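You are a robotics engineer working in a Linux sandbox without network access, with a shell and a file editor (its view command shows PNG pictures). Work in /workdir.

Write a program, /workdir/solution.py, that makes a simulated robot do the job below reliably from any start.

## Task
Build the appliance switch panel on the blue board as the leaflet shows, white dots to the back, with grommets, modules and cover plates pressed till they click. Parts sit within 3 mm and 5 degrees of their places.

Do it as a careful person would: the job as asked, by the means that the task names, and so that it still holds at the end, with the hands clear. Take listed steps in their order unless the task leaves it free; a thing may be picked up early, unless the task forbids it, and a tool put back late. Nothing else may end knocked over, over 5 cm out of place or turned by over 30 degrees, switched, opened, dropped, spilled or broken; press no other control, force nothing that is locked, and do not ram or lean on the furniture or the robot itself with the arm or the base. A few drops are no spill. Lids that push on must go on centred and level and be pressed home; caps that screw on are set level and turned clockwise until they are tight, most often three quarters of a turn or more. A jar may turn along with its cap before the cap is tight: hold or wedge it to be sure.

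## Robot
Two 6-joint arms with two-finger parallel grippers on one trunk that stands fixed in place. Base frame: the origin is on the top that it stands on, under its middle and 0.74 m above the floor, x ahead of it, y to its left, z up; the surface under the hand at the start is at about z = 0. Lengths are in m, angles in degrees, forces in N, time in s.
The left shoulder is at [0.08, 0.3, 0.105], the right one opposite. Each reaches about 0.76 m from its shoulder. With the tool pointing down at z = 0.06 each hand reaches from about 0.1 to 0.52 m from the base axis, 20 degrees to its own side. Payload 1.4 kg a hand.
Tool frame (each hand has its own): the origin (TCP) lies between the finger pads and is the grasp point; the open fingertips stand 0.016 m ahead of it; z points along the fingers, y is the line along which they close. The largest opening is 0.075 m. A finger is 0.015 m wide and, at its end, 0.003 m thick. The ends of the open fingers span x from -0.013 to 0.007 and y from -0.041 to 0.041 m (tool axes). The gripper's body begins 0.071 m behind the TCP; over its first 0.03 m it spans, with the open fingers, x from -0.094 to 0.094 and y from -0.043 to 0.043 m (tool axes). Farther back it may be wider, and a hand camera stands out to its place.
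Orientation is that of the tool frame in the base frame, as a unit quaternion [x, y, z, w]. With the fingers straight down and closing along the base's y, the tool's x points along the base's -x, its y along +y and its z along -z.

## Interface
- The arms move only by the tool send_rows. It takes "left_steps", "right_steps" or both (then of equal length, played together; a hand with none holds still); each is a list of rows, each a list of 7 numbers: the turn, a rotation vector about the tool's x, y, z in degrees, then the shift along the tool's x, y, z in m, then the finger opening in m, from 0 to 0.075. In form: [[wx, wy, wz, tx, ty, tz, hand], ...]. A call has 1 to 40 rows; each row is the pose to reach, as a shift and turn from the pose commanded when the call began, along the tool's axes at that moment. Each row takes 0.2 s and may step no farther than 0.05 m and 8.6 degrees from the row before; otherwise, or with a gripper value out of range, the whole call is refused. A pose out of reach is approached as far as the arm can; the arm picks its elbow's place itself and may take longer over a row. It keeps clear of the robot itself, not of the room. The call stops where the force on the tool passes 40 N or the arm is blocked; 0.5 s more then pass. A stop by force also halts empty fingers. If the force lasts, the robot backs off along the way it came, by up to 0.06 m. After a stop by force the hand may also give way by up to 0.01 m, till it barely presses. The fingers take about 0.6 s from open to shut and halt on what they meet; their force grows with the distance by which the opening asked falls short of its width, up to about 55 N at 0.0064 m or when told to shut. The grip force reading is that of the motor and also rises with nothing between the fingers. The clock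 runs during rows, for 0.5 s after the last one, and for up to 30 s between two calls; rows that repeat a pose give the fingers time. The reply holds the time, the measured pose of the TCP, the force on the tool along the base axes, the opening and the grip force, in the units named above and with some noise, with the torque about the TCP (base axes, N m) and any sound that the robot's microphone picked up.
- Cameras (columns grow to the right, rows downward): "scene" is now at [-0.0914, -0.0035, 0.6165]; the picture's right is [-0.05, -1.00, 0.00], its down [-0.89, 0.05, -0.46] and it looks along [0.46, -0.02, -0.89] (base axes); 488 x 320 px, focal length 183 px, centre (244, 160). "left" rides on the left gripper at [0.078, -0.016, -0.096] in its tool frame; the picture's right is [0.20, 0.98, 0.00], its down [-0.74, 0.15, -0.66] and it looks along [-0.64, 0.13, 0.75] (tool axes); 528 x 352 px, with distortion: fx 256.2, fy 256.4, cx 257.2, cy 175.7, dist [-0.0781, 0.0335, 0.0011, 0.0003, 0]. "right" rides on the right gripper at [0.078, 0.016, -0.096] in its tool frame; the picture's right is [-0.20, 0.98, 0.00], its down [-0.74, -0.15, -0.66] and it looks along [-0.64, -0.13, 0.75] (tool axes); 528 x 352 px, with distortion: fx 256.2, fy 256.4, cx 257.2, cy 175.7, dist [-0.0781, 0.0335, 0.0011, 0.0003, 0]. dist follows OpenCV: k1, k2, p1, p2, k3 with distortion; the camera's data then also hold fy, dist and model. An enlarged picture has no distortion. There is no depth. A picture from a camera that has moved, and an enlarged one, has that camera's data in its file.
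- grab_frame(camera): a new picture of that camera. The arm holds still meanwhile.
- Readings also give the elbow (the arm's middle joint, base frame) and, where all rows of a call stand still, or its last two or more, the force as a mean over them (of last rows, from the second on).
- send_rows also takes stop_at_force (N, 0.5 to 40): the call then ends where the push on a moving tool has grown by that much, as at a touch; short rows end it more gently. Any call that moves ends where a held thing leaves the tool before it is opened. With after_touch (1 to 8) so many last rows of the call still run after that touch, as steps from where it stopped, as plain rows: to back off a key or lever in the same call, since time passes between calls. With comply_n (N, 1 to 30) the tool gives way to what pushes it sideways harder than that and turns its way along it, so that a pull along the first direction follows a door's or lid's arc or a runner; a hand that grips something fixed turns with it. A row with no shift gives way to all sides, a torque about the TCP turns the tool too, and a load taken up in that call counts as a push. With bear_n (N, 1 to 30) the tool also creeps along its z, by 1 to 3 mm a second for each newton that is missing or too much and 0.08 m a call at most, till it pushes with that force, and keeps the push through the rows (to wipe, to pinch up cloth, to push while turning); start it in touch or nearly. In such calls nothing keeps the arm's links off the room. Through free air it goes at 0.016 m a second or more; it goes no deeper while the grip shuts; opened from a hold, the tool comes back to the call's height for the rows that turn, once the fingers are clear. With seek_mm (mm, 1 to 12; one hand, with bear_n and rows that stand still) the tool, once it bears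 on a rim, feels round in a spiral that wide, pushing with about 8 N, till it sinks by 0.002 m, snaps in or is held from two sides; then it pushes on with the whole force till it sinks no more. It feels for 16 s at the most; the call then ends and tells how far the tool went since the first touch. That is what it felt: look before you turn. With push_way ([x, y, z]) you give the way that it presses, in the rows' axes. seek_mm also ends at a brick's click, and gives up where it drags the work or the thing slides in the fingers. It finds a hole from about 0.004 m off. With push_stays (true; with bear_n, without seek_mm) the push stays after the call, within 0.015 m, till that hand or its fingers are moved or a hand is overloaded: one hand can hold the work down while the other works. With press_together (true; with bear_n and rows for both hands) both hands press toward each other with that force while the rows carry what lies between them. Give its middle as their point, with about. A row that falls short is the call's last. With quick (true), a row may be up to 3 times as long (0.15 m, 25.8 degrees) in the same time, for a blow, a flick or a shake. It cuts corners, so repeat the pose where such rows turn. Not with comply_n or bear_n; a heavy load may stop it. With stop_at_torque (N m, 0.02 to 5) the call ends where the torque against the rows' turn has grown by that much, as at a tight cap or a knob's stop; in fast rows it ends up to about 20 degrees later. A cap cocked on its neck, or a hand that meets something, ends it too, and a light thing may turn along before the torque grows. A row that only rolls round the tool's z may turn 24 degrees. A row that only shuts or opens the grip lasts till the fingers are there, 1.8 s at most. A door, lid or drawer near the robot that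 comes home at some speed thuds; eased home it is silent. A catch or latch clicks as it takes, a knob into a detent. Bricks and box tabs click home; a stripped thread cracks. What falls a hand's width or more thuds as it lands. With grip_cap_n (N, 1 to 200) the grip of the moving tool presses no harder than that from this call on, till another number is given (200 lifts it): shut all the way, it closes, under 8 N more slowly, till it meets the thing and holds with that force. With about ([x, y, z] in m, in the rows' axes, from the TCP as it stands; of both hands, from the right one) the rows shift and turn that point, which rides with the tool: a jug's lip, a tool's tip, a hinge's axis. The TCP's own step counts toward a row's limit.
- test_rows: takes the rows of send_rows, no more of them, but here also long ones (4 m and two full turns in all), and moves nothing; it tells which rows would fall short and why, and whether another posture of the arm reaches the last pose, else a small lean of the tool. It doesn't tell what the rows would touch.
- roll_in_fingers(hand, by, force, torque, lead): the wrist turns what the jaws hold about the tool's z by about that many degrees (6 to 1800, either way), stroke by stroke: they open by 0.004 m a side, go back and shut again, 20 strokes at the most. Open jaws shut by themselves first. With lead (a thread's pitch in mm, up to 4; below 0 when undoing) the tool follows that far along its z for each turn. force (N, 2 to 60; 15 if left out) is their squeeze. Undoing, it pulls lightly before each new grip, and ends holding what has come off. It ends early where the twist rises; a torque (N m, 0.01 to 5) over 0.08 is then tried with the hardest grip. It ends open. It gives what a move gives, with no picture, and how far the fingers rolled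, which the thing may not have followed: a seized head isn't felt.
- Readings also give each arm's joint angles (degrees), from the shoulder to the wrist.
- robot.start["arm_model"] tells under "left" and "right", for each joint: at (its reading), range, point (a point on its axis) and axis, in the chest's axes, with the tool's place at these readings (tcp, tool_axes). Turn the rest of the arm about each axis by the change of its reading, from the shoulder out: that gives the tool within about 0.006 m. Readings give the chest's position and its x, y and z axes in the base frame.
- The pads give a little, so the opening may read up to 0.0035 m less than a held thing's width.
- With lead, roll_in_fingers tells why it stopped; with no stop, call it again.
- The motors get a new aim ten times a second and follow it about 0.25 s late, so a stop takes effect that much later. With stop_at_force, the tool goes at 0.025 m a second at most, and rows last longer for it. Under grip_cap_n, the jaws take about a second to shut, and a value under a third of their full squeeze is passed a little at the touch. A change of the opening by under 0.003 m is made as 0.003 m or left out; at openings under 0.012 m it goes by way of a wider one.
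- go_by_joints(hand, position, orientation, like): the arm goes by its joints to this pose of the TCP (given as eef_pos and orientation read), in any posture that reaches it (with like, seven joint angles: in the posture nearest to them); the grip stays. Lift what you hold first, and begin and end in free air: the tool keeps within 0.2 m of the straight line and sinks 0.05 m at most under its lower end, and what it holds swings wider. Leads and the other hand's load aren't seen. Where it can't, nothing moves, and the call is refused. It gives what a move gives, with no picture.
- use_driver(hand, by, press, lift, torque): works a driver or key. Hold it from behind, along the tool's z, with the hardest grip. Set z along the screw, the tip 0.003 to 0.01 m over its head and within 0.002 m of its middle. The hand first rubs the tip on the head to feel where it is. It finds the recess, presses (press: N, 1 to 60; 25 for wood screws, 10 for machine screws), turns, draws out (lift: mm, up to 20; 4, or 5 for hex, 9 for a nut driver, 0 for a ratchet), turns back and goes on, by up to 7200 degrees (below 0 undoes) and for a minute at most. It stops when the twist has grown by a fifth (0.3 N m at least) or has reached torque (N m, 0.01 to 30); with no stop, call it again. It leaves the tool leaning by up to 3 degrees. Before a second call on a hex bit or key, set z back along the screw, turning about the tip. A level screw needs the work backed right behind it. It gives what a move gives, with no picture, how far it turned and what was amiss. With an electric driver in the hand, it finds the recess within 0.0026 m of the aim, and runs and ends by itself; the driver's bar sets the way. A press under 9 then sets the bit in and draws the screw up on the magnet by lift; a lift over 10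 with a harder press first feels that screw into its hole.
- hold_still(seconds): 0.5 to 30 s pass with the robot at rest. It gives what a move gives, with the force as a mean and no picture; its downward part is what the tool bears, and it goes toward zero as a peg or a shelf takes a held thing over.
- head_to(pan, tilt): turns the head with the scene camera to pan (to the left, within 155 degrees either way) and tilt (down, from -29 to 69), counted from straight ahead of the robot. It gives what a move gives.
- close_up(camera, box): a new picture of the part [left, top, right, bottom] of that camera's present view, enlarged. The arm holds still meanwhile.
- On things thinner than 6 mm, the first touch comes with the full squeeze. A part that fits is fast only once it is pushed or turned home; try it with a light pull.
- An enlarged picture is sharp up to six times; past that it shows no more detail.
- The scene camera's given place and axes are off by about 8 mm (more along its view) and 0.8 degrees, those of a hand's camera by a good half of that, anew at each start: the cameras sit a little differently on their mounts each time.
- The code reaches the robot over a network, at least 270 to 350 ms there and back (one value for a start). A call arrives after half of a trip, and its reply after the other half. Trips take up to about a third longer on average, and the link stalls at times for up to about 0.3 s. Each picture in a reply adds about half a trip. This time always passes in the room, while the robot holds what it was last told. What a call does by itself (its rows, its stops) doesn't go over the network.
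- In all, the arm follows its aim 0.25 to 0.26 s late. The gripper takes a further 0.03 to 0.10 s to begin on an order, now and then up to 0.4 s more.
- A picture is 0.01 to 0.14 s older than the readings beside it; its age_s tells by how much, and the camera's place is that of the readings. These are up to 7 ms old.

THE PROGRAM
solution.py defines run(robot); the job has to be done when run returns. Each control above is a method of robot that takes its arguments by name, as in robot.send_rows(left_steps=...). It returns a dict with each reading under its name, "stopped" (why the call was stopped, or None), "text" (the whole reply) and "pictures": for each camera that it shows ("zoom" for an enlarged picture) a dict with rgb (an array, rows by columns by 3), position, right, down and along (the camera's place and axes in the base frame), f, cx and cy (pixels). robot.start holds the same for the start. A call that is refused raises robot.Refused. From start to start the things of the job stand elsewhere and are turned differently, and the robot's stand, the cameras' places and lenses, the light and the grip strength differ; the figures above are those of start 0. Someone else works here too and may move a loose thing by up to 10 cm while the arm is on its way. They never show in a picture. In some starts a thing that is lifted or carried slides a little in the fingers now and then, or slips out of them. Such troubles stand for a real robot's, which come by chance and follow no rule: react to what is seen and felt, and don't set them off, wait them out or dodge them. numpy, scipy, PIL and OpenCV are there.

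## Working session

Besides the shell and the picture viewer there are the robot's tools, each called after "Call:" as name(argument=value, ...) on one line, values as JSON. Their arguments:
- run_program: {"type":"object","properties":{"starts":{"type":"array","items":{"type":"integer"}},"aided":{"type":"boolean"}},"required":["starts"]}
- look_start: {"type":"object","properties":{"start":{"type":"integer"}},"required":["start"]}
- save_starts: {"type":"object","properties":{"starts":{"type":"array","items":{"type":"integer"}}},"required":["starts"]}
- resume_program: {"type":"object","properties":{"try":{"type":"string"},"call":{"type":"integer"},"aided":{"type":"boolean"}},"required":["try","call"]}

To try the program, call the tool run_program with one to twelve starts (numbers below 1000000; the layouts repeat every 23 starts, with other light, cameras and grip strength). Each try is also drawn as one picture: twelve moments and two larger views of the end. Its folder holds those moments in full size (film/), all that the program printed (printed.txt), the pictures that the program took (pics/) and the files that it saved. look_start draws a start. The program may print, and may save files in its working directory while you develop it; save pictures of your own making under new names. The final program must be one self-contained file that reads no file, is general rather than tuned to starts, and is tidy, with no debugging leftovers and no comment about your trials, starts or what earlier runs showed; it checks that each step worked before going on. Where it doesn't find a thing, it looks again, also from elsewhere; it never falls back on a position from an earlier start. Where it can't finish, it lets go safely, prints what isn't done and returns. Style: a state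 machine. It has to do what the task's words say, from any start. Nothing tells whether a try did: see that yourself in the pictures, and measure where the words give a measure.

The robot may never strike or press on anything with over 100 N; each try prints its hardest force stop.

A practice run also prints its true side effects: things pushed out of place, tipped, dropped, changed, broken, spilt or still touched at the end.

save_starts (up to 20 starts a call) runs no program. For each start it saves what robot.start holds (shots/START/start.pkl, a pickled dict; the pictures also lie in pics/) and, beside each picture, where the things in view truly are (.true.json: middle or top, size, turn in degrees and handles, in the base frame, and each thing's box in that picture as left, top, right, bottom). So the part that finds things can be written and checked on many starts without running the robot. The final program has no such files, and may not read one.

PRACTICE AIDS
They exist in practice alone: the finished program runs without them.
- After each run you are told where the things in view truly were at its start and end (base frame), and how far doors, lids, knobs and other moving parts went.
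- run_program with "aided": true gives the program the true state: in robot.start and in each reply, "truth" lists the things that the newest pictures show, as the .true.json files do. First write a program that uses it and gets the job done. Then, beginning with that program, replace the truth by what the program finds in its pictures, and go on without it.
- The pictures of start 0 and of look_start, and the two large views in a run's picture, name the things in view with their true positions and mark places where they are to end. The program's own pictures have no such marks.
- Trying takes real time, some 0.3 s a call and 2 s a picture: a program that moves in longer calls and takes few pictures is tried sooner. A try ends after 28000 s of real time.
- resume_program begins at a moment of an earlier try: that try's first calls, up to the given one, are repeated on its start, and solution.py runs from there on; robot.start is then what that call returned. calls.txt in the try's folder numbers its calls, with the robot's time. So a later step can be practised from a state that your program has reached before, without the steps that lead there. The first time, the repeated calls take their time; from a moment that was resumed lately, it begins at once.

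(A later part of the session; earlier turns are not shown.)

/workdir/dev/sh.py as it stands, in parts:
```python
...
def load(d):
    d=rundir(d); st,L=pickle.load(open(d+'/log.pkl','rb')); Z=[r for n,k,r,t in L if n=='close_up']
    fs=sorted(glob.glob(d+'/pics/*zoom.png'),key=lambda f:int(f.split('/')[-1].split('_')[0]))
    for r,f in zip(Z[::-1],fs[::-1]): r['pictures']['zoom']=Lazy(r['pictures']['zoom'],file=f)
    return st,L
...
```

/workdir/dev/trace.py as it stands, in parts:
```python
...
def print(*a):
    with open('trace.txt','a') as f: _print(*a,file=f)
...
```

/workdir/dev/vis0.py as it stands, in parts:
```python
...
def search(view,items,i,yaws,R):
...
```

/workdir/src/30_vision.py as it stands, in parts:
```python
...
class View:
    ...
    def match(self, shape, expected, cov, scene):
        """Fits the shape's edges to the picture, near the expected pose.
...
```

```bash
cd /workdir/dev; export OMP_NUM_THREADS=1; cat sh.py | head -30; cat > rel.py <<'EOF'
"""rel.py runs...: what happens at each release"""
import sys,glob,pickle,re,collections,numpy as np
R=collections.defaultdict(list)
for pre in sys.argv[1:]:
  for d in sorted(glob.glob('/workdir/runs/%s_*'%pre)):
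    try: start,L=pickle.load(open(d+'/log.pkl','rb'))
    except Exception as e: continue
    last=None
    for l in open(d+'/trace.txt'):
        m=re.match(r'\[(\d+) t\d+\] (\w+) *(.*)',l)
        if not m: continue
        if m[2]=='approach': last=m[3]
        if m[2]=='release':
            i=int(m[1]); j=i
            while L[j][3]=='release' and j<len(L)-1: j+=1
            seq=[x[2] for x in L[i:j] if x[0]=='send_rows']; b=[x[2] for x in L[:i] if x[0]=='send_rows'][-1]
            ask=L[i][1]['right_steps'][-1][6]*1e3
            dz=1e3*(np.array(seq[0]['right_eef_pos'])-b['right_eef_pos'])
            R[last.split()[1]].append((d[-12:],i,int(re.search(r'lean (\d+)',last)[1]),dz[2],np.hypot(*dz[:2]),1e3*b['right_opening'],ask,1e3*seq[0]['right_opening'],seq[0]['right_grip_force'],min(x['right_contact_force'][2] for x in seq),len(seq),any(x['stopped'] for x in seq)))
for k,v in R.items():
    a=np.array([x[3:] for x in v],float)
    print(k,len(v),'dz pct',np.percentile(a[:,0],[0,5,25,50,75,100]).round(1),'dxy',np.percentile(a[:,1],[50,95,100]).round(1),'g>3:',(a[:,5]>3).sum(),'F<-5',(a[:,6]<-5).sum(),'stopped',a[:,8].sum())
    for x in v:
        if x[8]>3 or x[9]<-6 or x[11]: print('    %s %d lean %d dz %.1f dxy %.1f o %.1f ask %.1f -> %.1f g %.0f F %.0f n %d %s'%x)
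EOF
python3 rel.py 033 034 035 036
```

```text
"""sh.py run cols scale [tags or indices or a:b] -> pics/m.png"""
import sys,pickle,glob,numpy as np,cv2
from PIL import Image
def rundir(d): return sorted(glob.glob('/workdir/runs/*'))[-1] if d=='last' else sorted(glob.glob('/workdir/runs/'+(d.replace(':','_start') if ':' in d else d if '_' in d else d+'_*')))[-1]
class Lazy(dict):
    def __missing__(s,k):
        assert k=='rgb'; return np.array(Image.open(s['file']))[...,:3]
def load(d):
    d=rundir(d); st,L=pickle.load(open(d+'/log.pkl','rb')); Z=[r for n,k,r,t in L if n=='close_up']
    fs=sorted(glob.glob(d+'/pics/*zoom.png'),key=lambda f:int(f.split('/')[-1].split('_')[0]))
    for r,f in zip(Z[::-1],fs[::-1]): r['pictures']['zoom']=Lazy(r['pictures']['zoom'],file=f)
    return st,L
def mont(ims,cols,k=1,out='m'):
    w,h=int(528*k),int(352*k); M=np.zeros((h*((len(ims)+cols-1)//cols),w*cols,3),np.uint8)
    for i,m in enumerate(ims): M[i//cols*h:][:h,i%cols*w:][:,:w]=cv2.resize(m,(w,h),interpolation=cv2.INTER_AREA if m.shape[1]>w else cv2.INTER_CUBIC)
    Image.fromarray(M).save(f'/workdir/pics/{out}.png')
if __name__=='__main__':
    st,L=load(sys.argv[1]); sel=sys.argv[4:]; ims=[]
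    for i,(n,k,r,tag) in enumerate(L):
        if n=='close_up' and(tag in sel or str(i) in sel or any(':' in s and int(s.split(':')[0])<=i<int(s.split(':')[1]) for s in sel)):
            m=r['pictures']['zoom']['rgb'].copy(); cv2.putText(m,str(i),(4,22),0,.7,(255,0,255),2); ims.append(m)
    mont(ims,int(sys.argv[2]),float(sys.argv[3])); print(len(ims))
grommet 94 dz pct [-3.7 -2.  -1.  -0.3  0.7  3.4] dxy [0.6 1.3 1.4] g>3: 0 F<-5 0 stopped 0.0
yoke 90 dz pct [-2.6 -2.  -0.4  0.   0.3  1.1] dxy [0.6 1.6 2.3] g>3: 13 F<-5 0 stopped 13.0
    /033_start47 237 lean 0 dz -1.6 dxy 0.6 o 49.3 ask 54.3 -> 56.0 g 9 F -2 n 3 True
    /033_start52 178 lean 0 dz -1.7 dxy 0.2 o 49.6 ask 54.6 -> 56.0 g 16 F -0 n 3 True
    /033_start55 193 lean 0 dz -1.6 dxy 0.4 o 49.4 ask 54.4 -> 55.9 g 8 F -1 n 3 True
    /033_start55 234 lean 6 dz -2.0 dxy 0.6 o 49.4 ask 54.4 -> 55.9 g 8 F -1 n 3 True
    /033_start56 189 lean 0 dz -1.6 dxy 0.7 o 49.5 ask 54.5 -> 56.0 g 8 F -1 n 3 True
    /034_start64 153 lean 0 dz -2.2 dxy 0.8 o 49.5 ask 54.5 -> 55.8 g 9 F -1 n 4 True
    /034_start72 241 lean 0 dz -1.9 dxy 0.5 o 49.5 ask 54.5 -> 56.0 g 10 F -1 n 3 True
    /034_start72 278 lean 0 dz -2.6 dxy 0.9 o 49.5 ask 54.5 -> 56.0 g 10 F -1 n 3 True
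    /034_start80 180 lean 0 dz -1.9 dxy 1.0 o 49.3 ask 54.3 -> 56.0 g 16 F -5 n 3 True
    035_start106 181 lean 0 dz -2.2 dxy 0.7 o 49.3 ask 54.3 -> 56.0 g 9 F -0 n 3 True
    035_start108 212 lean 6 dz -1.0 dxy 0.6 o 49.4 ask 54.4 -> 55.9 g 8 F -1 n 3 True
    036_start111 184 lean 0 dz -2.3 dxy 0.3 o 49.5 ask 54.5 -> 56.1 g 8 F -1 n 3 True
    036_start118 284 lean 0 dz -1.9 dxy 1.1 o 49.4 ask 54.4 -> 55.8 g 9 F -1 n 3 True
switch 177 dz pct [-4.6 -3.9 -2.6 -1.   0.4  1.7] dxy [0.6 1.7 3.5] g>3: 59 F<-5 6 stopped 59.0
    /033_start47 283 lean 0 dz -2.8 dxy 1.4 o 35.1 ask 40.1 -> 41.5 g 8 F -1 n 3 True
    /033_start47 375 lean 0 dz -3.3 dxy 0.5 o 40.9 ask 45.9 -> 49.3 g 21 F -1 n 3 True
    /033_start52 478 lean 0 dz -3.8 dxy 0.3 o 40.8 ask 45.8 -> 48.8 g 34 F -8 n 4 True
    /033_start54 479 lean 0 dz -2.9 dxy 0.1 o 34.9 ask 39.9 -> 41.6 g 8 F -1 n 3 True
    /033_start56 275 lean 0 dz -3.5 dxy 0.5 o 35.0 ask 40.0 -> 41.5 g 8 F -1 n 4 True
    /034_start58 337 lean 0 dz -2.4 dxy 0.2 o 35.0 ask 40.0 -> 41.2 g 14 F 0 n 3 True
    /034_start59 356 lean 0 dz -2.8 dxy 0.4 o 35.1 ask 40.1 -> 41.4 g 8 F -0 n 3 True
    /034_start61 398 lean 0 dz -2.9 dxy 0.2 o 35.1 ask 40.1 -> 41.6 g 8 F -0 n 3 True
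    /034_start63 289 lean 0 dz -3.6 dxy 0.4 o 35.0 ask 40.0 -> 41.5 g 8 F -0 n 4 True
    /034_start64 242 lean 6 dz -3.2 dxy 0.2 o 35.0 ask 40.0 -> 41.3 g 16 F 0 n 3 True
    /034_start64 284 lean 0 dz -2.1 dxy 0.5 o 35.0 ask 40.0 -> 41.3 g 16 F -2 n 3 True
    /034_start64 324 lean 0 dz -3.7 dxy 1.1 o 35.0 ask 40.0 -> 41.3 g 16 F -7 n 4 True
    /034_start64 364 lean 0 dz -2.2 dxy 0.2 o 35.0 ask 40.0 -> 41.3 g 16 F -2 n 3 True
    /034_start65 269 lean 0 dz -3.4 dxy 0.6 o 34.9 ask 39.9 -> 41.3 g 15 F -1 n 3 True
    /034_start65 315 lean 0 dz -2.9 dxy 0.6 o 34.9 ask 39.9 -> 41.3 g 15 F -0 n 3 True
    /034_start65 361 lean 0 dz -2.0 dxy 0.4 o 34.9 ask 39.9 -> 41.3 g 14 F -1 n 4 True
    /034_start72 367 lean 0 dz -2.9 dxy 0.2 o 35.0 ask 40.0 -> 41.5 g 8 F 0 n 3 True
    /034_start72 452 lean 0 dz -2.6 dxy 0.7 o 35.0 ask 40.0 -> 41.5 g 8 F -2 n 3 True
    /034_start73 405 lean 0 dz -3.3 dxy 1.2 o 35.0 ask 40.0 -> 41.4 g 8 F -0 n 3 True
    /034_start73 495 lean 0 dz -2.4 dxy 0.6 o 35.0 ask 40.0 -> 41.4 g 8 F -1 n 3 True
    035_start101 265 lean 0 dz -2.7 dxy 1.4 o 35.0 ask 40.0 -> 41.2 g 14 F -1 n 3 True
    035_start101 347 lean 0 dz -2.7 dxy 0.6 o 35.0 ask 40.0 -> 41.2 g 14 F -1 n 3 True
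    035_start102 310 lean 0 dz -4.2 dxy 0.3 o 35.0 ask 40.0 -> 41.5 g 7 F -7 n 3 True
    035_start102 407 lean 0 dz -4.0 dxy 1.0 o 35.0 ask 40.0 -> 41.5 g 7 F -1 n 3 True
    035_start102 450 lean 0 dz -3.6 dxy 0.6 o 35.0 ask 40.0 -> 41.5 g 7 F -1 n 3 True
    035_start103 403 lean 0 dz -2.5 dxy 0.5 o 35.1 ask 40.1 -> 41.2 g 14 F -1 n 3 True
    035_start104 322 lean 0 dz -3.6 dxy 0.8 o 34.9 ask 39.9 -> 41.6 g 7 F -1 n 3 True
    035_start104 406 lean 0 dz -3.1 dxy 0.6 o 35.1 ask 40.1 -> 41.6 g 7 F -2 n 3 True
    035_start106 266 lean 10 dz -2.8 dxy 0.6 o 35.0 ask 40.0 -> 41.3 g 8 F -1 n 3 True
    035_start106 353 lean 0 dz -2.7 dxy 0.3 o 35.0 ask 40.0 -> 41.3 g 8 F -2 n 3 True
    035_start106 398 lean 0 dz -3.0 dxy 0.3 o 35.0 ask 40.0 -> 41.3 g 8 F -2 n 3 True
    035_start107 298 lean 0 dz -4.0 dxy 0.7 o 35.0 ask 40.0 -> 41.2 g 15 F -8 n 4 True
    035_start107 340 lean 0 dz -2.0 dxy 0.3 o 35.0 ask 40.0 -> 41.2 g 15 F -2 n 3 True
    035_start107 424 lean 0 dz -2.6 dxy 0.6 o 35.0 ask 40.0 -> 41.2 g 15 F -1 n 3 True
    035_start108 290 lean 0 dz -2.6 dxy 0.4 o 35.0 ask 40.0 -> 41.5 g 8 F -1 n 4 True
    035_start108 410 lean 10 dz -4.5 dxy 0.9 o 35.0 ask 40.0 -> 41.5 g 8 F -1 n 4 True
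    035_start108 450 lean 0 dz -2.0 dxy 1.2 o 35.0 ask 40.0 -> 41.5 g 8 F -1 n 3 True
    035_start109 282 lean 0 dz -3.2 dxy 0.4 o 35.0 ask 40.0 -> 41.3 g 15 F -1 n 4 True
    035_start109 323 lean 0 dz -3.0 dxy 0.3 o 35.0 ask 40.0 -> 41.3 g 15 F -2 n 3 True
    035_start109 366 lean 10 dz -3.2 dxy 1.2 o 35.0 ask 40.0 -> 41.3 g 14 F -6 n 4 True
    035_start110 267 lean 6 dz -2.6 dxy 0.6 o 35.0 ask 40.0 -> 41.2 g 16 F 0 n 3 True
    035_start110 310 lean 0 dz -4.2 dxy 0.5 o 34.8 ask 39.8 -> 41.2 g 17 F -1 n 3 True
    035_start110 354 lean 0 dz -4.6 dxy 1.8 o 35.0 ask 40.0 -> 41.2 g 16 F -2 n 3 True
    /035_start62 353 lean 10 dz -2.8 dxy 3.5 o 35.1 ask 40.1 -> 41.2 g 13 F -2 n 3 True
    036_start111 304 lean 0 dz -2.4 dxy 0.1 o 35.1 ask 40.1 -> 41.4 g 12 F -1 n 3 True
    036_start111 347 lean 0 dz -3.8 dxy 0.9 o 35.1 ask 40.1 -> 41.4 g 8 F -1 n 3 True
    036_start116 254 lean 0 dz -2.1 dxy 0.9 o 35.0 ask 40.0 -> 41.2 g 14 F -2 n 3 True
    036_start116 293 lean 0 dz -3.9 dxy 0.8 o 35.0 ask 40.0 -> 41.2 g 14 F -1 n 3 True
    036_start118 452 lean 6 dz -3.2 dxy 0.9 o 35.0 ask 40.0 -> 41.4 g 8 F -2 n 3 True
    036_start119 275 lean 0 dz -4.0 dxy 1.1 o 35.0 ask 40.0 -> 41.2 g 14 F -5 n 4 True
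    036_start119 318 lean 0 dz -3.0 dxy 0.2 o 35.0 ask 40.0 -> 41.2 g 15 F -1 n 3 True
    036_start120 266 lean 0 dz -3.0 dxy 1.8 o 35.1 ask 40.1 -> 41.3 g 15 F -0 n 3 True
    036_start120 393 lean 0 dz -4.1 dxy 1.4 o 35.1 ask 40.1 -> 41.3 g 15 F -0 n 3 True
    036_start121 266 lean 0 dz -2.3 dxy 0.4 o 35.1 ask 40.1 -> 41.6 g 7 F -1 n 3 True
    036_start121 379 lean 0 dz -2.7 dxy 0.5 o 35.1 ask 40.1 -> 41.6 g 7 F -1 n 3 True
    036_start123 260 lean 0 dz -2.4 dxy 0.6 o 35.0 ask 40.0 -> 41.5 g 7 F -0 n 3 True
    036_start123 357 lean 0 dz -4.5 dxy 0.2 o 35.0 ask 40.0 -> 41.5 g 7 F -1 n 3 True
    036_start123 397 lean 0 dz -2.3 dxy 0.2 o 35.0 ask 40.0 -> 41.5 g 8 F -2 n 3 True
    036_start124 261 lean 0 dz -3.5 dxy 0.1 o 35.1 ask 40.1 -> 41.6 g 8 F -1 n 3 True
blank 44 dz pct [-4.2 -3.9 -2.4 -1.3  0.3  1. ] dxy [0.7 1.8 2.1] g>3: 8 F<-5 0 stopped 8.0
    /033_start47 472 lean 0 dz -2.6 dxy 0.4 o 35.1 ask 40.1 -> 41.5 g 8 F -2 n 3 True
    /033_start54 528 lean 0 dz -3.2 dxy 1.4 o 34.9 ask 39.9 -> 41.6 g 8 F -1 n 3 True
    /033_start55 470 lean 6 dz -1.3 dxy 0.3 o 35.0 ask 40.0 -> 41.4 g 7 F -1 n 3 True
    /034_start58 416 lean 0 dz -4.2 dxy 0.7 o 35.0 ask 40.0 -> 41.2 g 14 F -1 n 3 True
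    /034_start63 419 lean 0 dz -4.1 dxy 0.7 o 35.0 ask 40.0 -> 41.5 g 8 F -2 n 3 True
    035_start109 407 lean 0 dz -4.0 dxy 1.0 o 35.1 ask 40.1 -> 41.3 g 15 F -1 n 3 True
    035_start110 449 lean 0 dz -3.4 dxy 0.3 o 35.0 ask 40.0 -> 41.2 g 16 F -2 n 3 True
    036_start119 456 lean 0 dz -2.9 dxy 1.4 o 35.0 ask 40.0 -> 41.2 g 14 F 0 n 3 True
fuse 132 dz pct [-5.1 -4.1 -2.4 -1.4 -0.   0.9] dxy [0.8 2.  2.8] g>3: 19 F<-5 1 stopped 19.0
    /033_start49 636 lean 0 dz -2.0 dxy 0.0 o 35.2 ask 40.2 -> 41.5 g 7 F -2 n 3 True
    /033_start52 607 lean 0 dz -2.1 dxy 0.2 o 40.8 ask 45.8 -> 48.8 g 33 F -1 n 3 True
    /033_start54 656 lean 0 dz -2.1 dxy 0.1 o 35.1 ask 40.1 -> 41.6 g 7 F -0 n 3 True
    /033_start55 557 lean 10 dz -4.0 dxy 0.7 o 35.3 ask 40.3 -> 41.4 g 7 F -1 n 3 True
    /033_start56 654 lean 0 dz -2.0 dxy 0.4 o 35.0 ask 40.0 -> 41.5 g 6 F -2 n 3 True
    /034_start63 459 lean 0 dz -4.9 dxy 0.6 o 35.0 ask 40.0 -> 41.5 g 7 F -2 n 3 True
    /034_start64 520 lean 0 dz -2.1 dxy 0.2 o 35.0 ask 40.0 -> 41.3 g 16 F -2 n 3 True
    /034_start65 591 lean 10 dz -2.8 dxy 2.2 o 35.2 ask 40.2 -> 41.4 g 7 F -1 n 3 True
    035_start102 586 lean 10 dz -2.5 dxy 2.0 o 35.4 ask 40.4 -> 41.5 g 6 F -2 n 3 True
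    035_start103 518 lean 19 dz -4.3 dxy 1.5 o 35.3 ask 40.3 -> 41.4 g 6 F -2 n 3 True
    035_start106 482 lean 0 dz -3.5 dxy 0.3 o 35.0 ask 40.0 -> 41.3 g 8 F -2 n 3 True
    035_start106 566 lean 0 dz -3.9 dxy 1.0 o 35.0 ask 40.0 -> 41.6 g 8 F -0 n 3 True
    035_start107 508 lean 0 dz -3.5 dxy 1.0 o 35.1 ask 40.1 -> 41.2 g 15 F -1 n 3 True
    035_start107 602 lean 0 dz -3.0 dxy 1.2 o 35.1 ask 40.1 -> 41.2 g 15 F -1 n 3 True
    035_start109 451 lean 0 dz -4.6 dxy 0.8 o 35.1 ask 40.1 -> 41.3 g 15 F -11 n 3 True
    035_start109 558 lean 0 dz -4.2 dxy 1.3 o 35.1 ask 40.1 -> 41.3 g 14 F 0 n 3 True
    036_start119 577 lean 0 dz -5.1 dxy 0.4 o 35.2 ask 40.2 -> 41.4 g 11 F -1 n 3 True
    036_start123 560 lean 0 dz -2.5 dxy 0.5 o 35.2 ask 40.2 -> 41.5 g 7 F -1 n 3 True
    036_start125 553 lean 10 dz -3.1 dxy 1.5 o 35.4 ask 40.4 -> 41.6 g 6 F -2 n 3 True
carrier 128 dz pct [-3.4 -2.3 -1.3 -0.7 -0.1  0.8] dxy [0.7 1.5 2.3] g>3: 17 F<-5 4 stopped 16.0
    /033_start47 655 lean 0 dz -2.5 dxy 1.3 o 28.1 ask 33.1 -> 35.4 g 15 F -8 n 4 True
    /033_start47 694 lean 10 dz -1.3 dxy 0.4 o 28.1 ask 33.1 -> 35.4 g 12 F -0 n 3 True
    /033_start52 723 lean 10 dz -1.1 dxy 0.1 o 28.0 ask 33.0 -> 35.2 g 19 F -2 n 3 True
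    /033_start54 825 lean 10 dz -1.5 dxy 0.8 o 28.1 ask 33.1 -> 35.3 g 11 F -1 n 3 True
    /033_start55 671 lean 0 dz -2.9 dxy 0.9 o 28.1 ask 33.1 -> 35.3 g 15 F -2 n 3 True
    /034_start63 629 lean 0 dz -2.5 dxy 0.7 o 28.2 ask 33.2 -> 35.4 g 16 F -1 n 3 True
    /034_start72 649 lean 10 dz -2.3 dxy 2.3 o 28.0 ask 33.0 -> 35.2 g 22 F -8 n 4 True
    /034_start80 689 lean 0 dz -2.3 dxy 0.8 o 28.0 ask 33.0 -> 35.3 g 23 F -1 n 3 True
    035_start101 735 lean 19 dz -1.8 dxy 0.4 o 27.9 ask 32.9 -> 35.0 g 20 F -2 n 3 True
    035_start102 673 lean 19 dz -1.5 dxy 0.4 o 28.2 ask 33.2 -> 35.4 g 11 F -1 n 3 True
    035_start102 712 lean 19 dz -2.9 dxy 0.8 o 27.9 ask 32.9 -> 35.4 g 11 F -8 n 5 True
    035_start105 669 lean 10 dz -1.6 dxy 0.7 o 28.1 ask 33.1 -> 35.0 g 16 F -1 n 3 True
    /035_start60 584 lean 0 dz -2.3 dxy 0.4 o 28.1 ask 33.1 -> 35.2 g 17 F -0 n 3 True
    036_start111 548 lean 0 dz -1.7 dxy 0.8 o 27.9 ask 32.9 -> 35.1 g 20 F -1 n 3 True
    036_start116 605 lean 10 dz -3.4 dxy 0.5 o 28.0 ask 33.0 -> 35.0 g 16 F -1 n 3 True
    036_start117 639 lean 19 dz -2.0 dxy 1.0 o 28.0 ask 33.0 -> 35.4 g 18 F -1 n 3 True
    036_start117 695 lean 19 dz -3.2 dxy 0.9 o 28.0 ask 33.0 -> 35.4 g 18 F -12 n 4 False
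cover 84 dz pct [-25.6  -9.4  -4.5  -2.2   0.2   1.3] dxy [ 1.6  4.  13.3] g>3: 0 F<-5 0 stopped 0.0
```

```bash
cd /workdir; cat src/70_planner.py
```

```text
# ---------------------------------------------------------------- planner

# hold: the tool's pose in the part's axes; width: of the part there; opening: of the fingers before and after.
Grip = namedtuple('Grip', 'hold width opening')
# goal: the part's pose on the board, or on the table if it is only put down for a better hold.
Plan = namedtuple('Plan', 'grip goal on_board')
HOVER = 22.0            # how high over its hold the hand takes its last look
LEANS = (0, 6, 12, 18, 24, 30, 36, -10, -20, -30, -37, -44, -50)
STEEPEST = 62           # the most that the hand leans to take a fallen part
MARGINS = ((3, 12), (1.2, 7), (0.2, 4))     # the room round the hand, and how much wider than the part it opens
IN_VIEW = np.array([-25, 0, 150])       # a point of the tool that its camera sees well past the fingers


def hold(kind, side, lean, along=0.0):
    """The tool's pose in a part's axes. At side 0 the camera is on its right; the hand leans that way."""
    tips = shift(along, 0, kind.grip + 6 * abs(np.sin(lean * DEG)))
    return tips @ turn(z=side) @ turn(x=180) @ turn(y=-lean) @ shift(z=-FINGERTIP)


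def holds(kind, easy=False):
    """The ways to hold a standing part, with its width between the fingers, the best first; easy ones are upright."""
    sides = range(0, 360, 15) if kind is GROMMET else (0, 180, 270, 90) if kind.shape.small else (0, 180)
    ways = itertools.product(sides, LEANS[:2] if easy else LEANS, (0,) if easy or kind.shape.small else (0, 25, 50))
    ways = sorted(ways, key=lambda way: abs(way[1]) + 0.6 * way[2] + 20 * (way[0] % 180 == 90))
    found = [(hold(kind, side, lean, along), kind.waist[0 if side % 180 == 90 else 1]) for side, lean, along in ways]
    if kind.bar and not easy:
        ways = itertools.product(LEANS, (90, 270), (-1, 1))
        found += [(hold(kind, side, lean, end * (kind.waist[0] - kind.bar) / 2), kind.bar) for lean, side, end in ways]
    return found


def handles(kind):
    """The boxes by which a part can be held any way up: their poses, with y from finger to finger, and sizes."""
    x, y, z = *2 * kind.shape.extent, kind.top
    if kind.shape.small:
        yaws = range(30, 180, 30) if kind is GROMMET else (90,)
        boxes = [(turn(), (x, y, z)), (turn(x=90), (x, z, y))] + [(turn(z=yaw), (y, x, z)) for yaw in yaws]
    else:
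        boxes = [(shift(along), (40, y, z)) for along in (0, -45, 45)]
    if kind is COVER:
        boxes += [(shift(end * (x - COVER_WALL) / 2) @ turn(z=90), (y, COVER_WALL, z)) for end in (-1, 1)]
    return [(raised(pose, z / 2), np.array(size)) for pose, size in boxes]


def odd_holds(kind, pose):
    """As holds, for a part that lies at this pose. The best bite deep and need little lean to take and right it."""
    ways = [(lean_of(grasp) / 2 - 10, grasp, width) for grasp, width in holds(kind)]
    for (box, size), side, angle in itertools.product(handles(kind), (0, 180), range(0, 360, 15)):
        axes = turn(y=angle) @ turn(z=side)
        depth = 0.5 / np.abs(axes[:3, 2] / size).max()      # of the box's middle, along the fingers
        ways += [(cost, box @ axes @ shift(z=bite - depth - FINGERTIP), size[1])
                 for cost, bite in ((0, min(depth + 4, 20)), (12, 10), (30, 5))]
    left_over = 90 * (tilt(pose) > 125)         # what lies on its head is first turned on its side
    ways.sort(key=lambda way: way[0] + max(lean_of(pose @ way[1]), lean_of(way[1]) - left_over))
    return [(grasp, width) for _, grasp, width in ways if lean_of(pose @ grasp) < STEEPEST]


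def attitudes(shape, grasp):
    """The poses in which a part held so can meet the table: upright, or on a corner with the fingers side by side."""
    for up in [np.array([0, 0, 1])] + [-(grasp @ turn(y=lean))[:3, 2] for lean in range(-75, 76, 15)]:
        corner = shape.corners[np.argmin(shape.corners @ up)]
        yield shift(*corner[:2]) @ inv(facing(up)) @ shift(*-corner)


def lean_of(tool):
    return 180 - tilt(tool)


def outline(shape, z):
    """Points all round a shape, at this height."""
    corners = rectangle(*2 * shape.extent, z)
    return np.concatenate([np.linspace(corners[i - 1], corners[i], 10) for i in range(4)])


def backed(tool, distance):
    return tool @ shift(z=-distance)


def rotated(choices, count):
    """The choices, with so many of the first moved to the end."""
    choices = iter(choices)
    first = list(itertools.islice(choices, count))
    return itertools.chain(choices, first)


class Planner:
    """Chooses holds and routes that the arm can reach and that keep clear of things.

    For each way that was blocked, it passes over some of the best places to put a part down.
    """

    def __init__(self, arm, world, blocks=0):
        self.arm, self.world, self.blocks = arm, world, blocks

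    def obstacles(self, but=None, robot_berth=0):
        """For each thing in the way its shape, the inverse of its pose and the berth to give it."""
        fixed = [(POST, np.eye(4), robot_berth), (ARM_FOOT, shift(*-self.arm.linkage.base), robot_berth)]
        return fixed + [(thing.kind.shape, inv(thing.pose), 10 * (thing.kind is STAND))
                        for thing in self.world.things if thing.seen and thing is not but]

    @staticmethod
    def clearance(pose, spheres, obstacles, floor=-3):
        points, radii = apply(pose, spheres[:, :3]), spheres[:, 3]
        gap = (points[:, 2] - radii).min() - floor
        for shape, back, berth in obstacles:
            local = apply(back, points)
            near = np.abs(local[:, :2]).max(1) - radii < shape.extent.max() + berth + 20
            if near.any():
                gap = min(gap, (shape.distance(local[near]) - radii[near]).min() - berth)
        return gap

    def reaches(self, tool, before, opening, obstacles, room):
        """Whether the hand can come straight to this pose from the one before, with this much room."""
        if any(self.arm.linkage.solve(pose, margin=4) is None for pose in (before, tool)):
            return False
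        spheres = hand_spheres(opening, self.arm.camera.offset)
        way = (tool + share * (before - tool) for share in np.linspace(0, 1.5, 6))
        clear = all(self.clearance(pose, spheres, obstacles) > room for pose in way)
        return clear and self.spares_itself(tool, before, opening, min(2 + 4 * room, 7))

    def spares_itself(self, tool, before, opening, margin):
        """Whether the arm can get down to these poses and up again, even if they turn out that much closer in."""
        linkage = self.arm.linkage
        way = min(linkage.outward(tool), tool[:3, 3] * (1, 1, 0), key=norm)
        if norm(way) > CLOSE_IN:
            return True
        tool, before = (shift(*-margin * way / norm(way)) @ pose for pose in (tool, before))
        poses = [linkage.lifted(before, rise) for rise in (96, 64, 32, 16, 0)]
        poses += [linkage.lifted(tool, rise) for rise in (0, 16, 32)]
        path = [linkage.solve_leaning(pose) for pose in poses]
        if any(joints is None for joints in path):
            return False
        self.try_opening(opening)
        return self.arm.allows(path)

    def try_opening(self, opening):
        """Sets the fingers to this opening, if they are empty and have room."""
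        arm = self.arm
        if abs(arm.asked - opening) > 2 and not any(thing.parent is arm.hand for thing in self.world.things):
            if self.clearance(arm.hand.pose, hand_spheres(opening, arm.camera.offset), self.obstacles()) > 3:
                arm.grip(opening)

    def takes(self, ways, pose, obstacles, margins=MARGINS):
        """The grips, of these ways to hold it, with which a part can be taken from this pose."""
        for (room, spare), (grasp, width) in itertools.product(margins, ways):
            if self.reaches(pose @ grasp, backed(pose @ grasp, HOVER), width + spare, obstacles, room):
                yield Grip(grasp, width, width + spare)

    def grips(self, part):
        """The grips with which a part can be taken from where it is."""
        kind, pose, obstacles = part.kind, part.pose, self.obstacles(part)
        if part.fallen:
            return self.takes(odd_holds(kind, pose), pose, obstacles + [(kind.shape, inv(pose), -2)])
        return self.takes(holds(kind), pose, obstacles)

    def fitting(self, kind, grips, seat, obstacles):
        """A plan that puts a part home with one of these grips, or None."""
        seats = [seat @ turn(z=yaw) for yaw in range(0, 360, 30)] if kind is GROMMET else [seat]
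        for grip in grips:
            too_high = apply(grip.hold, TIPS)[2] - kind.grip
            if grip.width in kind.waist and lean_of(grip.hold) < 21 and -2.3 < too_high < 3.5:
                for goal in sorted(seats, key=lambda goal: abs(heading(goal @ grip.hold))):
                    tool = self.world.board.pose @ goal @ grip.hold
                    if self.reaches(tool, raised(tool, kind.entry - kind.seat + 6), grip.width + 3, obstacles, 0.2):
                        return Plan(grip, goal, True)
        return None

    def free_places(self, part, obstacles, yaws=(-90, -65, -115), room=12):
        """Poses on the table with room round them, the nearest first."""
        rim = np.insert(outline(part.kind.shape, 15), 3, 0, axis=1)
        spots = [part.pose[:2, 3]] + [np.array([x, y]) for x in range(180, 470, 30) for y in range(-480, 130, 30)]
        for x, y in sorted(spots, key=lambda spot: norm(spot - part.pose[:2, 3])):
            for yaw in yaws:
                pose = shift(x, y) @ turn(z=yaw)
                far_enough = norm(self.arm.linkage.outward(pose)) > CLOSE_IN
                if far_enough and self.clearance(pose, rim, obstacles, floor=-np.inf) > room:
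                    yield pose

    def resting(self, grips, places, obstacles):
        """A plan that puts a part down at one of these places with one of these grips, or None.

        Where the part is left on its side, the hand also has to get at it leaning the other way.
        """
        for grip, pose in itertools.product(grips, places):
            tool = pose @ grip.hold
            ways = [(tool, raised(tool, 16)), (tool, backed(tool, HOVER))]
            if tilt(pose) > 30:
                facing_it = shift(*apply(tool, TIPS)) @ turn(z=180) @ frame(tool[:3, :3]) @ shift(*-TIPS)
                ways.append((facing_it, backed(facing_it, HOVER)))
            if all(self.reaches(*way, grip.opening, obstacles, 1.2) for way in ways):
                return Plan(grip, pose, False)
        return None

    def righting(self, part, grips, fitter):
        """A plan that puts a part down as nearly upright as can be, well within the fitter's reach, or None."""
        def awkward(place):
            return abs(norm(fitter.arm.linkage.outward(place)) - 300) // 40 + 3 * (norm(place[:2, 3]) < CLOSE_IN + 30)

        obstacles, camera = self.obstacles(part), self.arm.camera.offset
        ways = [(tilt(pose) + 2 * rank, grip, pose) for rank, grip in enumerate(itertools.islice(grips, 16))
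                for pose in attitudes(part.kind.shape, grip.hold)
                if self.clearance(pose @ grip.hold, hand_spheres(grip.opening, camera), []) > 1.2]
        places = self.free_places(part, obstacles, sorted(range(-240, 91, 30), key=lambda yaw: abs(yaw + 90)), room=20)
        places = list(rotated(sorted(places, key=awkward)[:400], 50 * self.blocks))
        plans = (self.resting([grip], (place @ pose for place in places), obstacles)
                 for _, grip, pose in sorted(ways, key=lambda way: way[0]))
        return next(filter(None, plans), None)

    def plan(self, part, grips, seat, fitter):
        """Puts a part home with one of these grips, or else down where the fitter's planner finds it easy."""
        if part.fallen:
            return self.righting(part, grips, fitter)
        kind, obstacles = part.kind, self.obstacles(part)
        grips, spare = itertools.tee(grips)
        plan = self.fitting(kind, grips, seat, obstacles) if self.arm is fitter.arm and part.found else None
        grips = list(itertools.islice(spare, 8)) if plan is None else []
        if grips:
            easy = holds(kind, easy=True)
            places = (pose for pose in self.free_places(part, obstacles)
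                      if fitter.fitting(kind, fitter.takes(easy, pose, obstacles, MARGINS[:1]), seat, obstacles))
            plan = self.resting(grips, rotated(itertools.islice(places, 30), 5 * self.blocks), obstacles)
        return plan

    def vantages(self, point):
        """Joint readings from which the camera has a close view of a point, each from another side."""
        linkage, place = self.arm.linkage, shift(*point)
        x, y, _ = linkage.outward(place)
        poses = [place @ turn(z=np.arctan2(y, x) / DEG + side) @ turn(x=180) @ shift(*-IN_VIEW)
                 for side in (90, 270, 180, 135, 225)]
        return [joints for joints in (linkage.solve_leaning(pose, IN_VIEW) for pose in poses) if joints is not None]

    def rising(self, joints, upright):
        """Joint readings that lead up from these: straight up, if that is asked for, and on by the shoulder."""
        linkage = self.arm.linkage
        pose = linkage.truly(joints)[0]
        straight = (linkage.solve_leaning(linkage.lifted(pose, rise)) for rise in range(16, 161, 16) if upright)
        leg = [joints, *itertools.takewhile(lambda higher: higher is not None, straight)]
        tipped = [leg[-1] - (0, back, 0, 0, 0, 0) for back in np.radians([5, 10, 15, 20])]
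        return leg + [higher for higher in tipped if higher[1] > -35 * DEG]

    def route(self, goal, opening, load):
        """The joint readings that lead up, and those that lead across and down to a pose or to given readings."""
        arm = self.arm
        spheres = hand_spheres(max(arm.opening, opening), arm.camera.offset)
        if load is not None:
            rim = apply(load.offset, np.r_[outline(load.kind.shape, 0), outline(load.kind.shape, load.kind.top)])
            spheres = np.r_[spheres, np.c_[rim, np.zeros(len(rim))]]

        def free(path, obstacles, room):
            scattered = np.array(path)[np.argsort(np.arange(-1, len(path) - 1) * 0.618 % 1)]
            poses = (arm.linkage.truly(joints)[0] for joints in scattered)
            return all(self.clearance(pose, spheres, obstacles, floor=30) > room for pose in poses)

        def ways():
            # rolled: the share of the wrist's roll that is done by half way
            for berth, rolled, room in itertools.product((0, -12), (0.5, 1, 0), (14, 3)):
                obstacles = self.obstacles(load, berth)
                heights = ([i for i, joints in enumerate(leg) if free([joints], obstacles, room)]
                           for leg in (ups, downs))
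                for i, j in sorted(itertools.product(*heights), key=norm):
                    midway = ups[i] + (downs[j] - ups[i]) * np.r_[[0.5 if rolled == 0.5 else 1 - rolled] * 5, rolled]
                    across = np.r_[steps(ups[i], midway), steps(midway, downs[j])]
                    if free(across, obstacles, room):
                        yield across, ups[1:i + 1], [midway, *downs[j::-1]]

        end = goal if goal.ndim == 1 else arm.linkage.solve_leaning(goal)
        ups, downs = self.rising(arm.joints, True), [] if end is None else self.rising(end, goal.ndim > 1)
        for across, up, onward in itertools.islice(ways(), 40):
            if arm.allows(across[::len(across) // 30 + 1]):
                return up, onward
        raise NoWay('there is no free way')


def steps(start, end):
    return np.linspace(start, end, int(np.abs(end - start).max() / (2.5 * DEG)) + 2)
```

```bash
cd /workdir/dev; export OMP_NUM_THREADS=1; sed -i 's/if x\[8\]>3 or x\[9\]<-6 or x\[11\]: print/if eval(COND): print/; s/^R=collections/import os; COND=os.environ.get("COND","x[8]>3 or x[9]<-6 or x[11]")\nR=collections/' rel.py; COND='x[3]<-6' python3 rel.py 033 034 035 036 | tail -22; cat ../src/20_shapes.py | sed -n 75,193p
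```

```text
grommet 94 dz pct [-3.7 -2.  -1.  -0.3  0.7  3.4] dxy [0.6 1.3 1.4] g>3: 0 F<-5 0 stopped 0.0
yoke 90 dz pct [-2.6 -2.  -0.4  0.   0.3  1.1] dxy [0.6 1.6 2.3] g>3: 13 F<-5 0 stopped 13.0
switch 177 dz pct [-4.6 -3.9 -2.6 -1.   0.4  1.7] dxy [0.6 1.7 3.5] g>3: 59 F<-5 6 stopped 59.0
blank 44 dz pct [-4.2 -3.9 -2.4 -1.3  0.3  1. ] dxy [0.7 1.8 2.1] g>3: 8 F<-5 0 stopped 8.0
fuse 132 dz pct [-5.1 -4.1 -2.4 -1.4 -0.   0.9] dxy [0.8 2.  2.8] g>3: 19 F<-5 1 stopped 19.0
carrier 128 dz pct [-3.4 -2.3 -1.3 -0.7 -0.1  0.8] dxy [0.7 1.5 2.3] g>3: 17 F<-5 4 stopped 16.0
cover 84 dz pct [-25.6  -9.4  -4.5  -2.2   0.2   1.3] dxy [ 1.6  4.  13.3] g>3: 0 F<-5 0 stopped 0.0
    /033_start47 827 lean 18 dz -9.0 dxy 2.7 o 58.6 ask 63.6 -> 63.5 g 0 F -2 n 2 False
    /033_start48 809 lean 11 dz -9.5 dxy 2.7 o 58.5 ask 63.5 -> 63.6 g 0 F -2 n 4 False
    /033_start48 895 lean 6 dz -14.0 dxy 3.5 o 58.5 ask 63.5 -> 63.6 g 0 F -2 n 3 False
    /034_start58 758 lean 18 dz -16.7 dxy 5.8 o 58.7 ask 63.7 -> 63.7 g 0 F -2 n 5 False
    /034_start58 807 lean 10 dz -25.6 dxy 13.3 o 59.1 ask 64.1 -> 64.2 g 1 F -2 n 4 False
    /034_start72 758 lean 6 dz -7.0 dxy 2.7 o 58.5 ask 63.5 -> 63.5 g 0 F -1 n 3 False
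    /034_start72 802 lean 19 dz -6.6 dxy 4.8 o 58.7 ask 63.7 -> 63.8 g 0 F -1 n 3 False
    035_start107 878 lean 11 dz -7.0 dxy 2.6 o 58.5 ask 63.5 -> 63.6 g 1 F -1 n 3 False
    /035_start62 860 lean 18 dz -8.1 dxy 3.7 o 58.6 ask 63.6 -> 63.5 g 0 F -0 n 3 False
    036_start116 735 lean 18 dz -6.1 dxy 2.3 o 58.4 ask 63.4 -> 63.5 g 0 F -0 n 3 False
    036_start116 816 lean 0 dz -8.2 dxy 3.2 o 58.6 ask 63.6 -> 63.6 g 1 F -0 n 3 False
    036_start118 821 lean 18 dz -6.2 dxy 2.2 o 58.6 ask 63.6 -> 63.5 g 0 F 0 n 3 False
    036_start118 984 lean 0 dz -16.4 dxy 7.8 o 58.6 ask 63.6 -> 63.7 g 0 F -1 n 3 False
    036_start121 692 lean 18 dz -6.4 dxy 3.4 o 58.6 ask 63.6 -> 63.7 g 1 F -1 n 3 False
    036_start123 808 lean 6 dz -7.7 dxy 3.2 o 58.5 ask 63.5 -> 63.5 g 0 F -1 n 3 False
        """Takes in another shape at this pose."""
        self.edges = np.r_[self.edges, apply(pose, other.edges)]
        self.solids += [Solid(apply(pose, corners), planes @ inv(pose)) for corners, planes in other.solids]
        self.corners = np.r_[self.corners, apply(pose, other.corners)]
        return self

    def distance(self, points):
        """About how far each point lies outside the shape."""
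        return np.min([(points @ planes[:, :3].T + planes[:, 3]).max(1) for _, planes in self.solids], 0)


def rectangle(width, length, z, x=0.0, y=0.0):
    return np.array([(x + i * width / 2, y + j * length / 2, z) for i, j in ((-1, -1), (1, -1), (1, 1), (-1, 1))])


def circle(diameter, z, x=0.0, y=0.0, count=24):
    angle = np.arange(count) * 2 * np.pi / count
    radius = diameter / 2 * (1 + (np.pi / count) ** 2 / 3)
    return np.c_[x + radius * np.cos(angle), y + radius * np.sin(angle), np.full(count, z)]


PLATE_TOP, BOX_FLOOR, BOX_RIM = 20.9, 23.7, 55.5
BACK, FRONT = 40.0, -40.0
COLUMNS, PITCH = (-42.0, -14.0, 14.0, 42.0), 28.0
YOKE_TOP, FLANGE_LOW, FLANGE_TOP = 8.0, 20.3, 23.0
COVER_TOP, COVER_WALL, WINDOW = 15.8, 3.0, (111.6, 38.1)


def board_shape():
    shape = Shape().block(200, 220, 0, PLATE_TOP).rect(69, 20, PLATE_TOP, y=-94.2)
    for y in (BACK, FRONT):
        shape.outline(140, 56, PLATE_TOP, BOX_RIM, y).rect(134.6, 50.6, BOX_RIM, y=y).ring(19.9, BOX_FLOOR, y=y)
        shape.walls((140, 56), (134.6, 50.6), PLATE_TOP, BOX_RIM, y).box(140, 56, PLATE_TOP, BOX_FLOOR, y=y)
        for side in (-1, 1):
            shape.rect(9.2, 13.8, BOX_RIM, side * 62.9, y).box(4, 4, BOX_RIM, 66, side * 63.6, y)
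    for x in COLUMNS:
        shape.rect(26.3, 14.3, PLATE_TOP, x, 96.5)
    return shape


def yoke_shape():
    shape = Shape().outline(140, 50, 0, YOKE_TOP).walls((140, 50), (109.5, 36.3), 0, YOKE_TOP)
    for x in COLUMNS:
        shape.rect(25.5, 36.3, YOKE_TOP, x).rect(25.5, 36.3, 0, x)
    for x in (-PITCH, 0, PITCH):
        shape.box(2.5, 37, 0, YOKE_TOP, x)
    return shape.rect(6, 6, YOKE_TOP, -63.6).rect(6, 6, YOKE_TOP, 63.6)


def module_shape(head, top):
    shape = Shape().block(23.55, 34.6, 2.5, FLANGE_LOW).block(26.7, 42.1, FLANGE_LOW, FLANGE_TOP)
    return shape.rect(20.5, 31.6, 0).box(20.5, 31.6, 0, 2.5).block(*head, FLANGE_TOP, top)


def grommet_shape():
    shape = Shape().ring(27, 15).ring(27, 6).ring(11.2, 15).ring(18.5, 2)
    return shape.solid(circle(26.8, 6), circle(26.8, 15)).solid(circle(18.3, 0), circle(18.3, 6))


def carrier_shape():
    shape = Shape().block(13.9, 24.5, 1.7, 12.6).rect(11, 21.5, 0).box(11, 21.5, 0, 1.7)
    return shape.block(18.5, 28.3, 12.6, 22)


def cover_shape():
    shape = Shape().outline(152, 59, 0, COVER_TOP).rect(*WINDOW, COVER_TOP)
    shape.rect(*WINDOW, 12.2).outline(146, 53, 0, 12.2)
    return shape.walls((152, 59), WINDOW, 12.2, COVER_TOP).walls((152, 59), (146, 53), 0, COVER_TOP)


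def stand_shape():
    """The leaflet, an A3 sheet of three by three pictures that leans back on its stand.

    Its sides count several times, as they alone tell one column of pictures from the next.
    """
    sheet = Shape().rect(420, 297, 0, y=148.5)
    for width, height in ((400, 256), (133.3, 256), (400, 85.3)):
        sheet.rect(width, height, 0, y=138)
    for x in (-210, -200, 200, 210) * 4:
        sheet.path((x, 10, 0), (x, 266, 0))
    leaning = shift(z=2) @ turn(x=60)
    face, foot = apply(leaning, rectangle(420, 297, 0, y=148.5)), rectangle(420, 170, 0, y=85)
    return Shape().add(sheet, leaning).solid(face, foot)


POST = Shape().solid(circle(84, 0), circle(84, 700))        # of the robot's head
ARM_FOOT = Shape().solid(circle(84, 0), circle(84, 130)).box(72, 200, 0, 6)
FINGERTIP = 16.0
TIPS = np.array([0, 0, FINGERTIP])
FINGER_SECTIONS = ((FINGERTIP, -5.8, 3.0), (-10.6, -27.5, 7.6), (-66, -78, 31.0))     # z, far x, thickness


@cache
def hand_shape(opening):
    """The fingers at this opening and the gripper's body, in the tool's axes."""
    shape = Shape()
    for side in (-1, 1):
        rings = [np.array([(x, side * (opening / 2 + y), z) for x in (6.2, far) for y in (0, thick)])
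                 for z, far, thick in FINGER_SECTIONS]
        shape.solid(rings[0], rings[1]).solid(rings[1], rings[2])
        tip, knee, root = rings
        shape.path(knee[1] + 0.4 * (root[1] - knee[1]), knee[1], tip[1], tip[0], tip[2],
                   knee[2] + 0.3 * (root[2] - knee[2]))
    return shape.box(100, 104, -105, -69, x=-35)


def hand_spheres(opening, camera):
    """Spheres (x, y, z, radius) that cover the hand, with more room the farther they are from the tips."""
    depth, far, thick = np.array(FINGER_SECTIONS)[::-1].T
    spheres = []
    for z in (15, 11, 6, 0, -5, -11, -17, -24, -33, -44, -55, -66):
        for x in np.linspace(6, np.interp(z, depth, far), 5):
            spheres += [(x, side * (opening / 2 + y), z, np.interp(z, (-66, -24, 15), (7, 1.5, 1)))
                        for side in (-1, 1) for y in (0, np.interp(z, depth, thick))]
    spheres += [(x, y, -85, 22) for x in np.linspace(-72, 0, 4) for y in np.linspace(-45, 45, 5)]
    spheres += [(-43, 0, z, 40) for z in (-120, -150, -185)]
    cube = apply(camera, np.array([0, 0, -18]))
    spheres += [(*cube, 27)] + [(*point, 12) for point in np.linspace(cube, (0, 0, -118), 5)]
    return np.array(spheres)
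```

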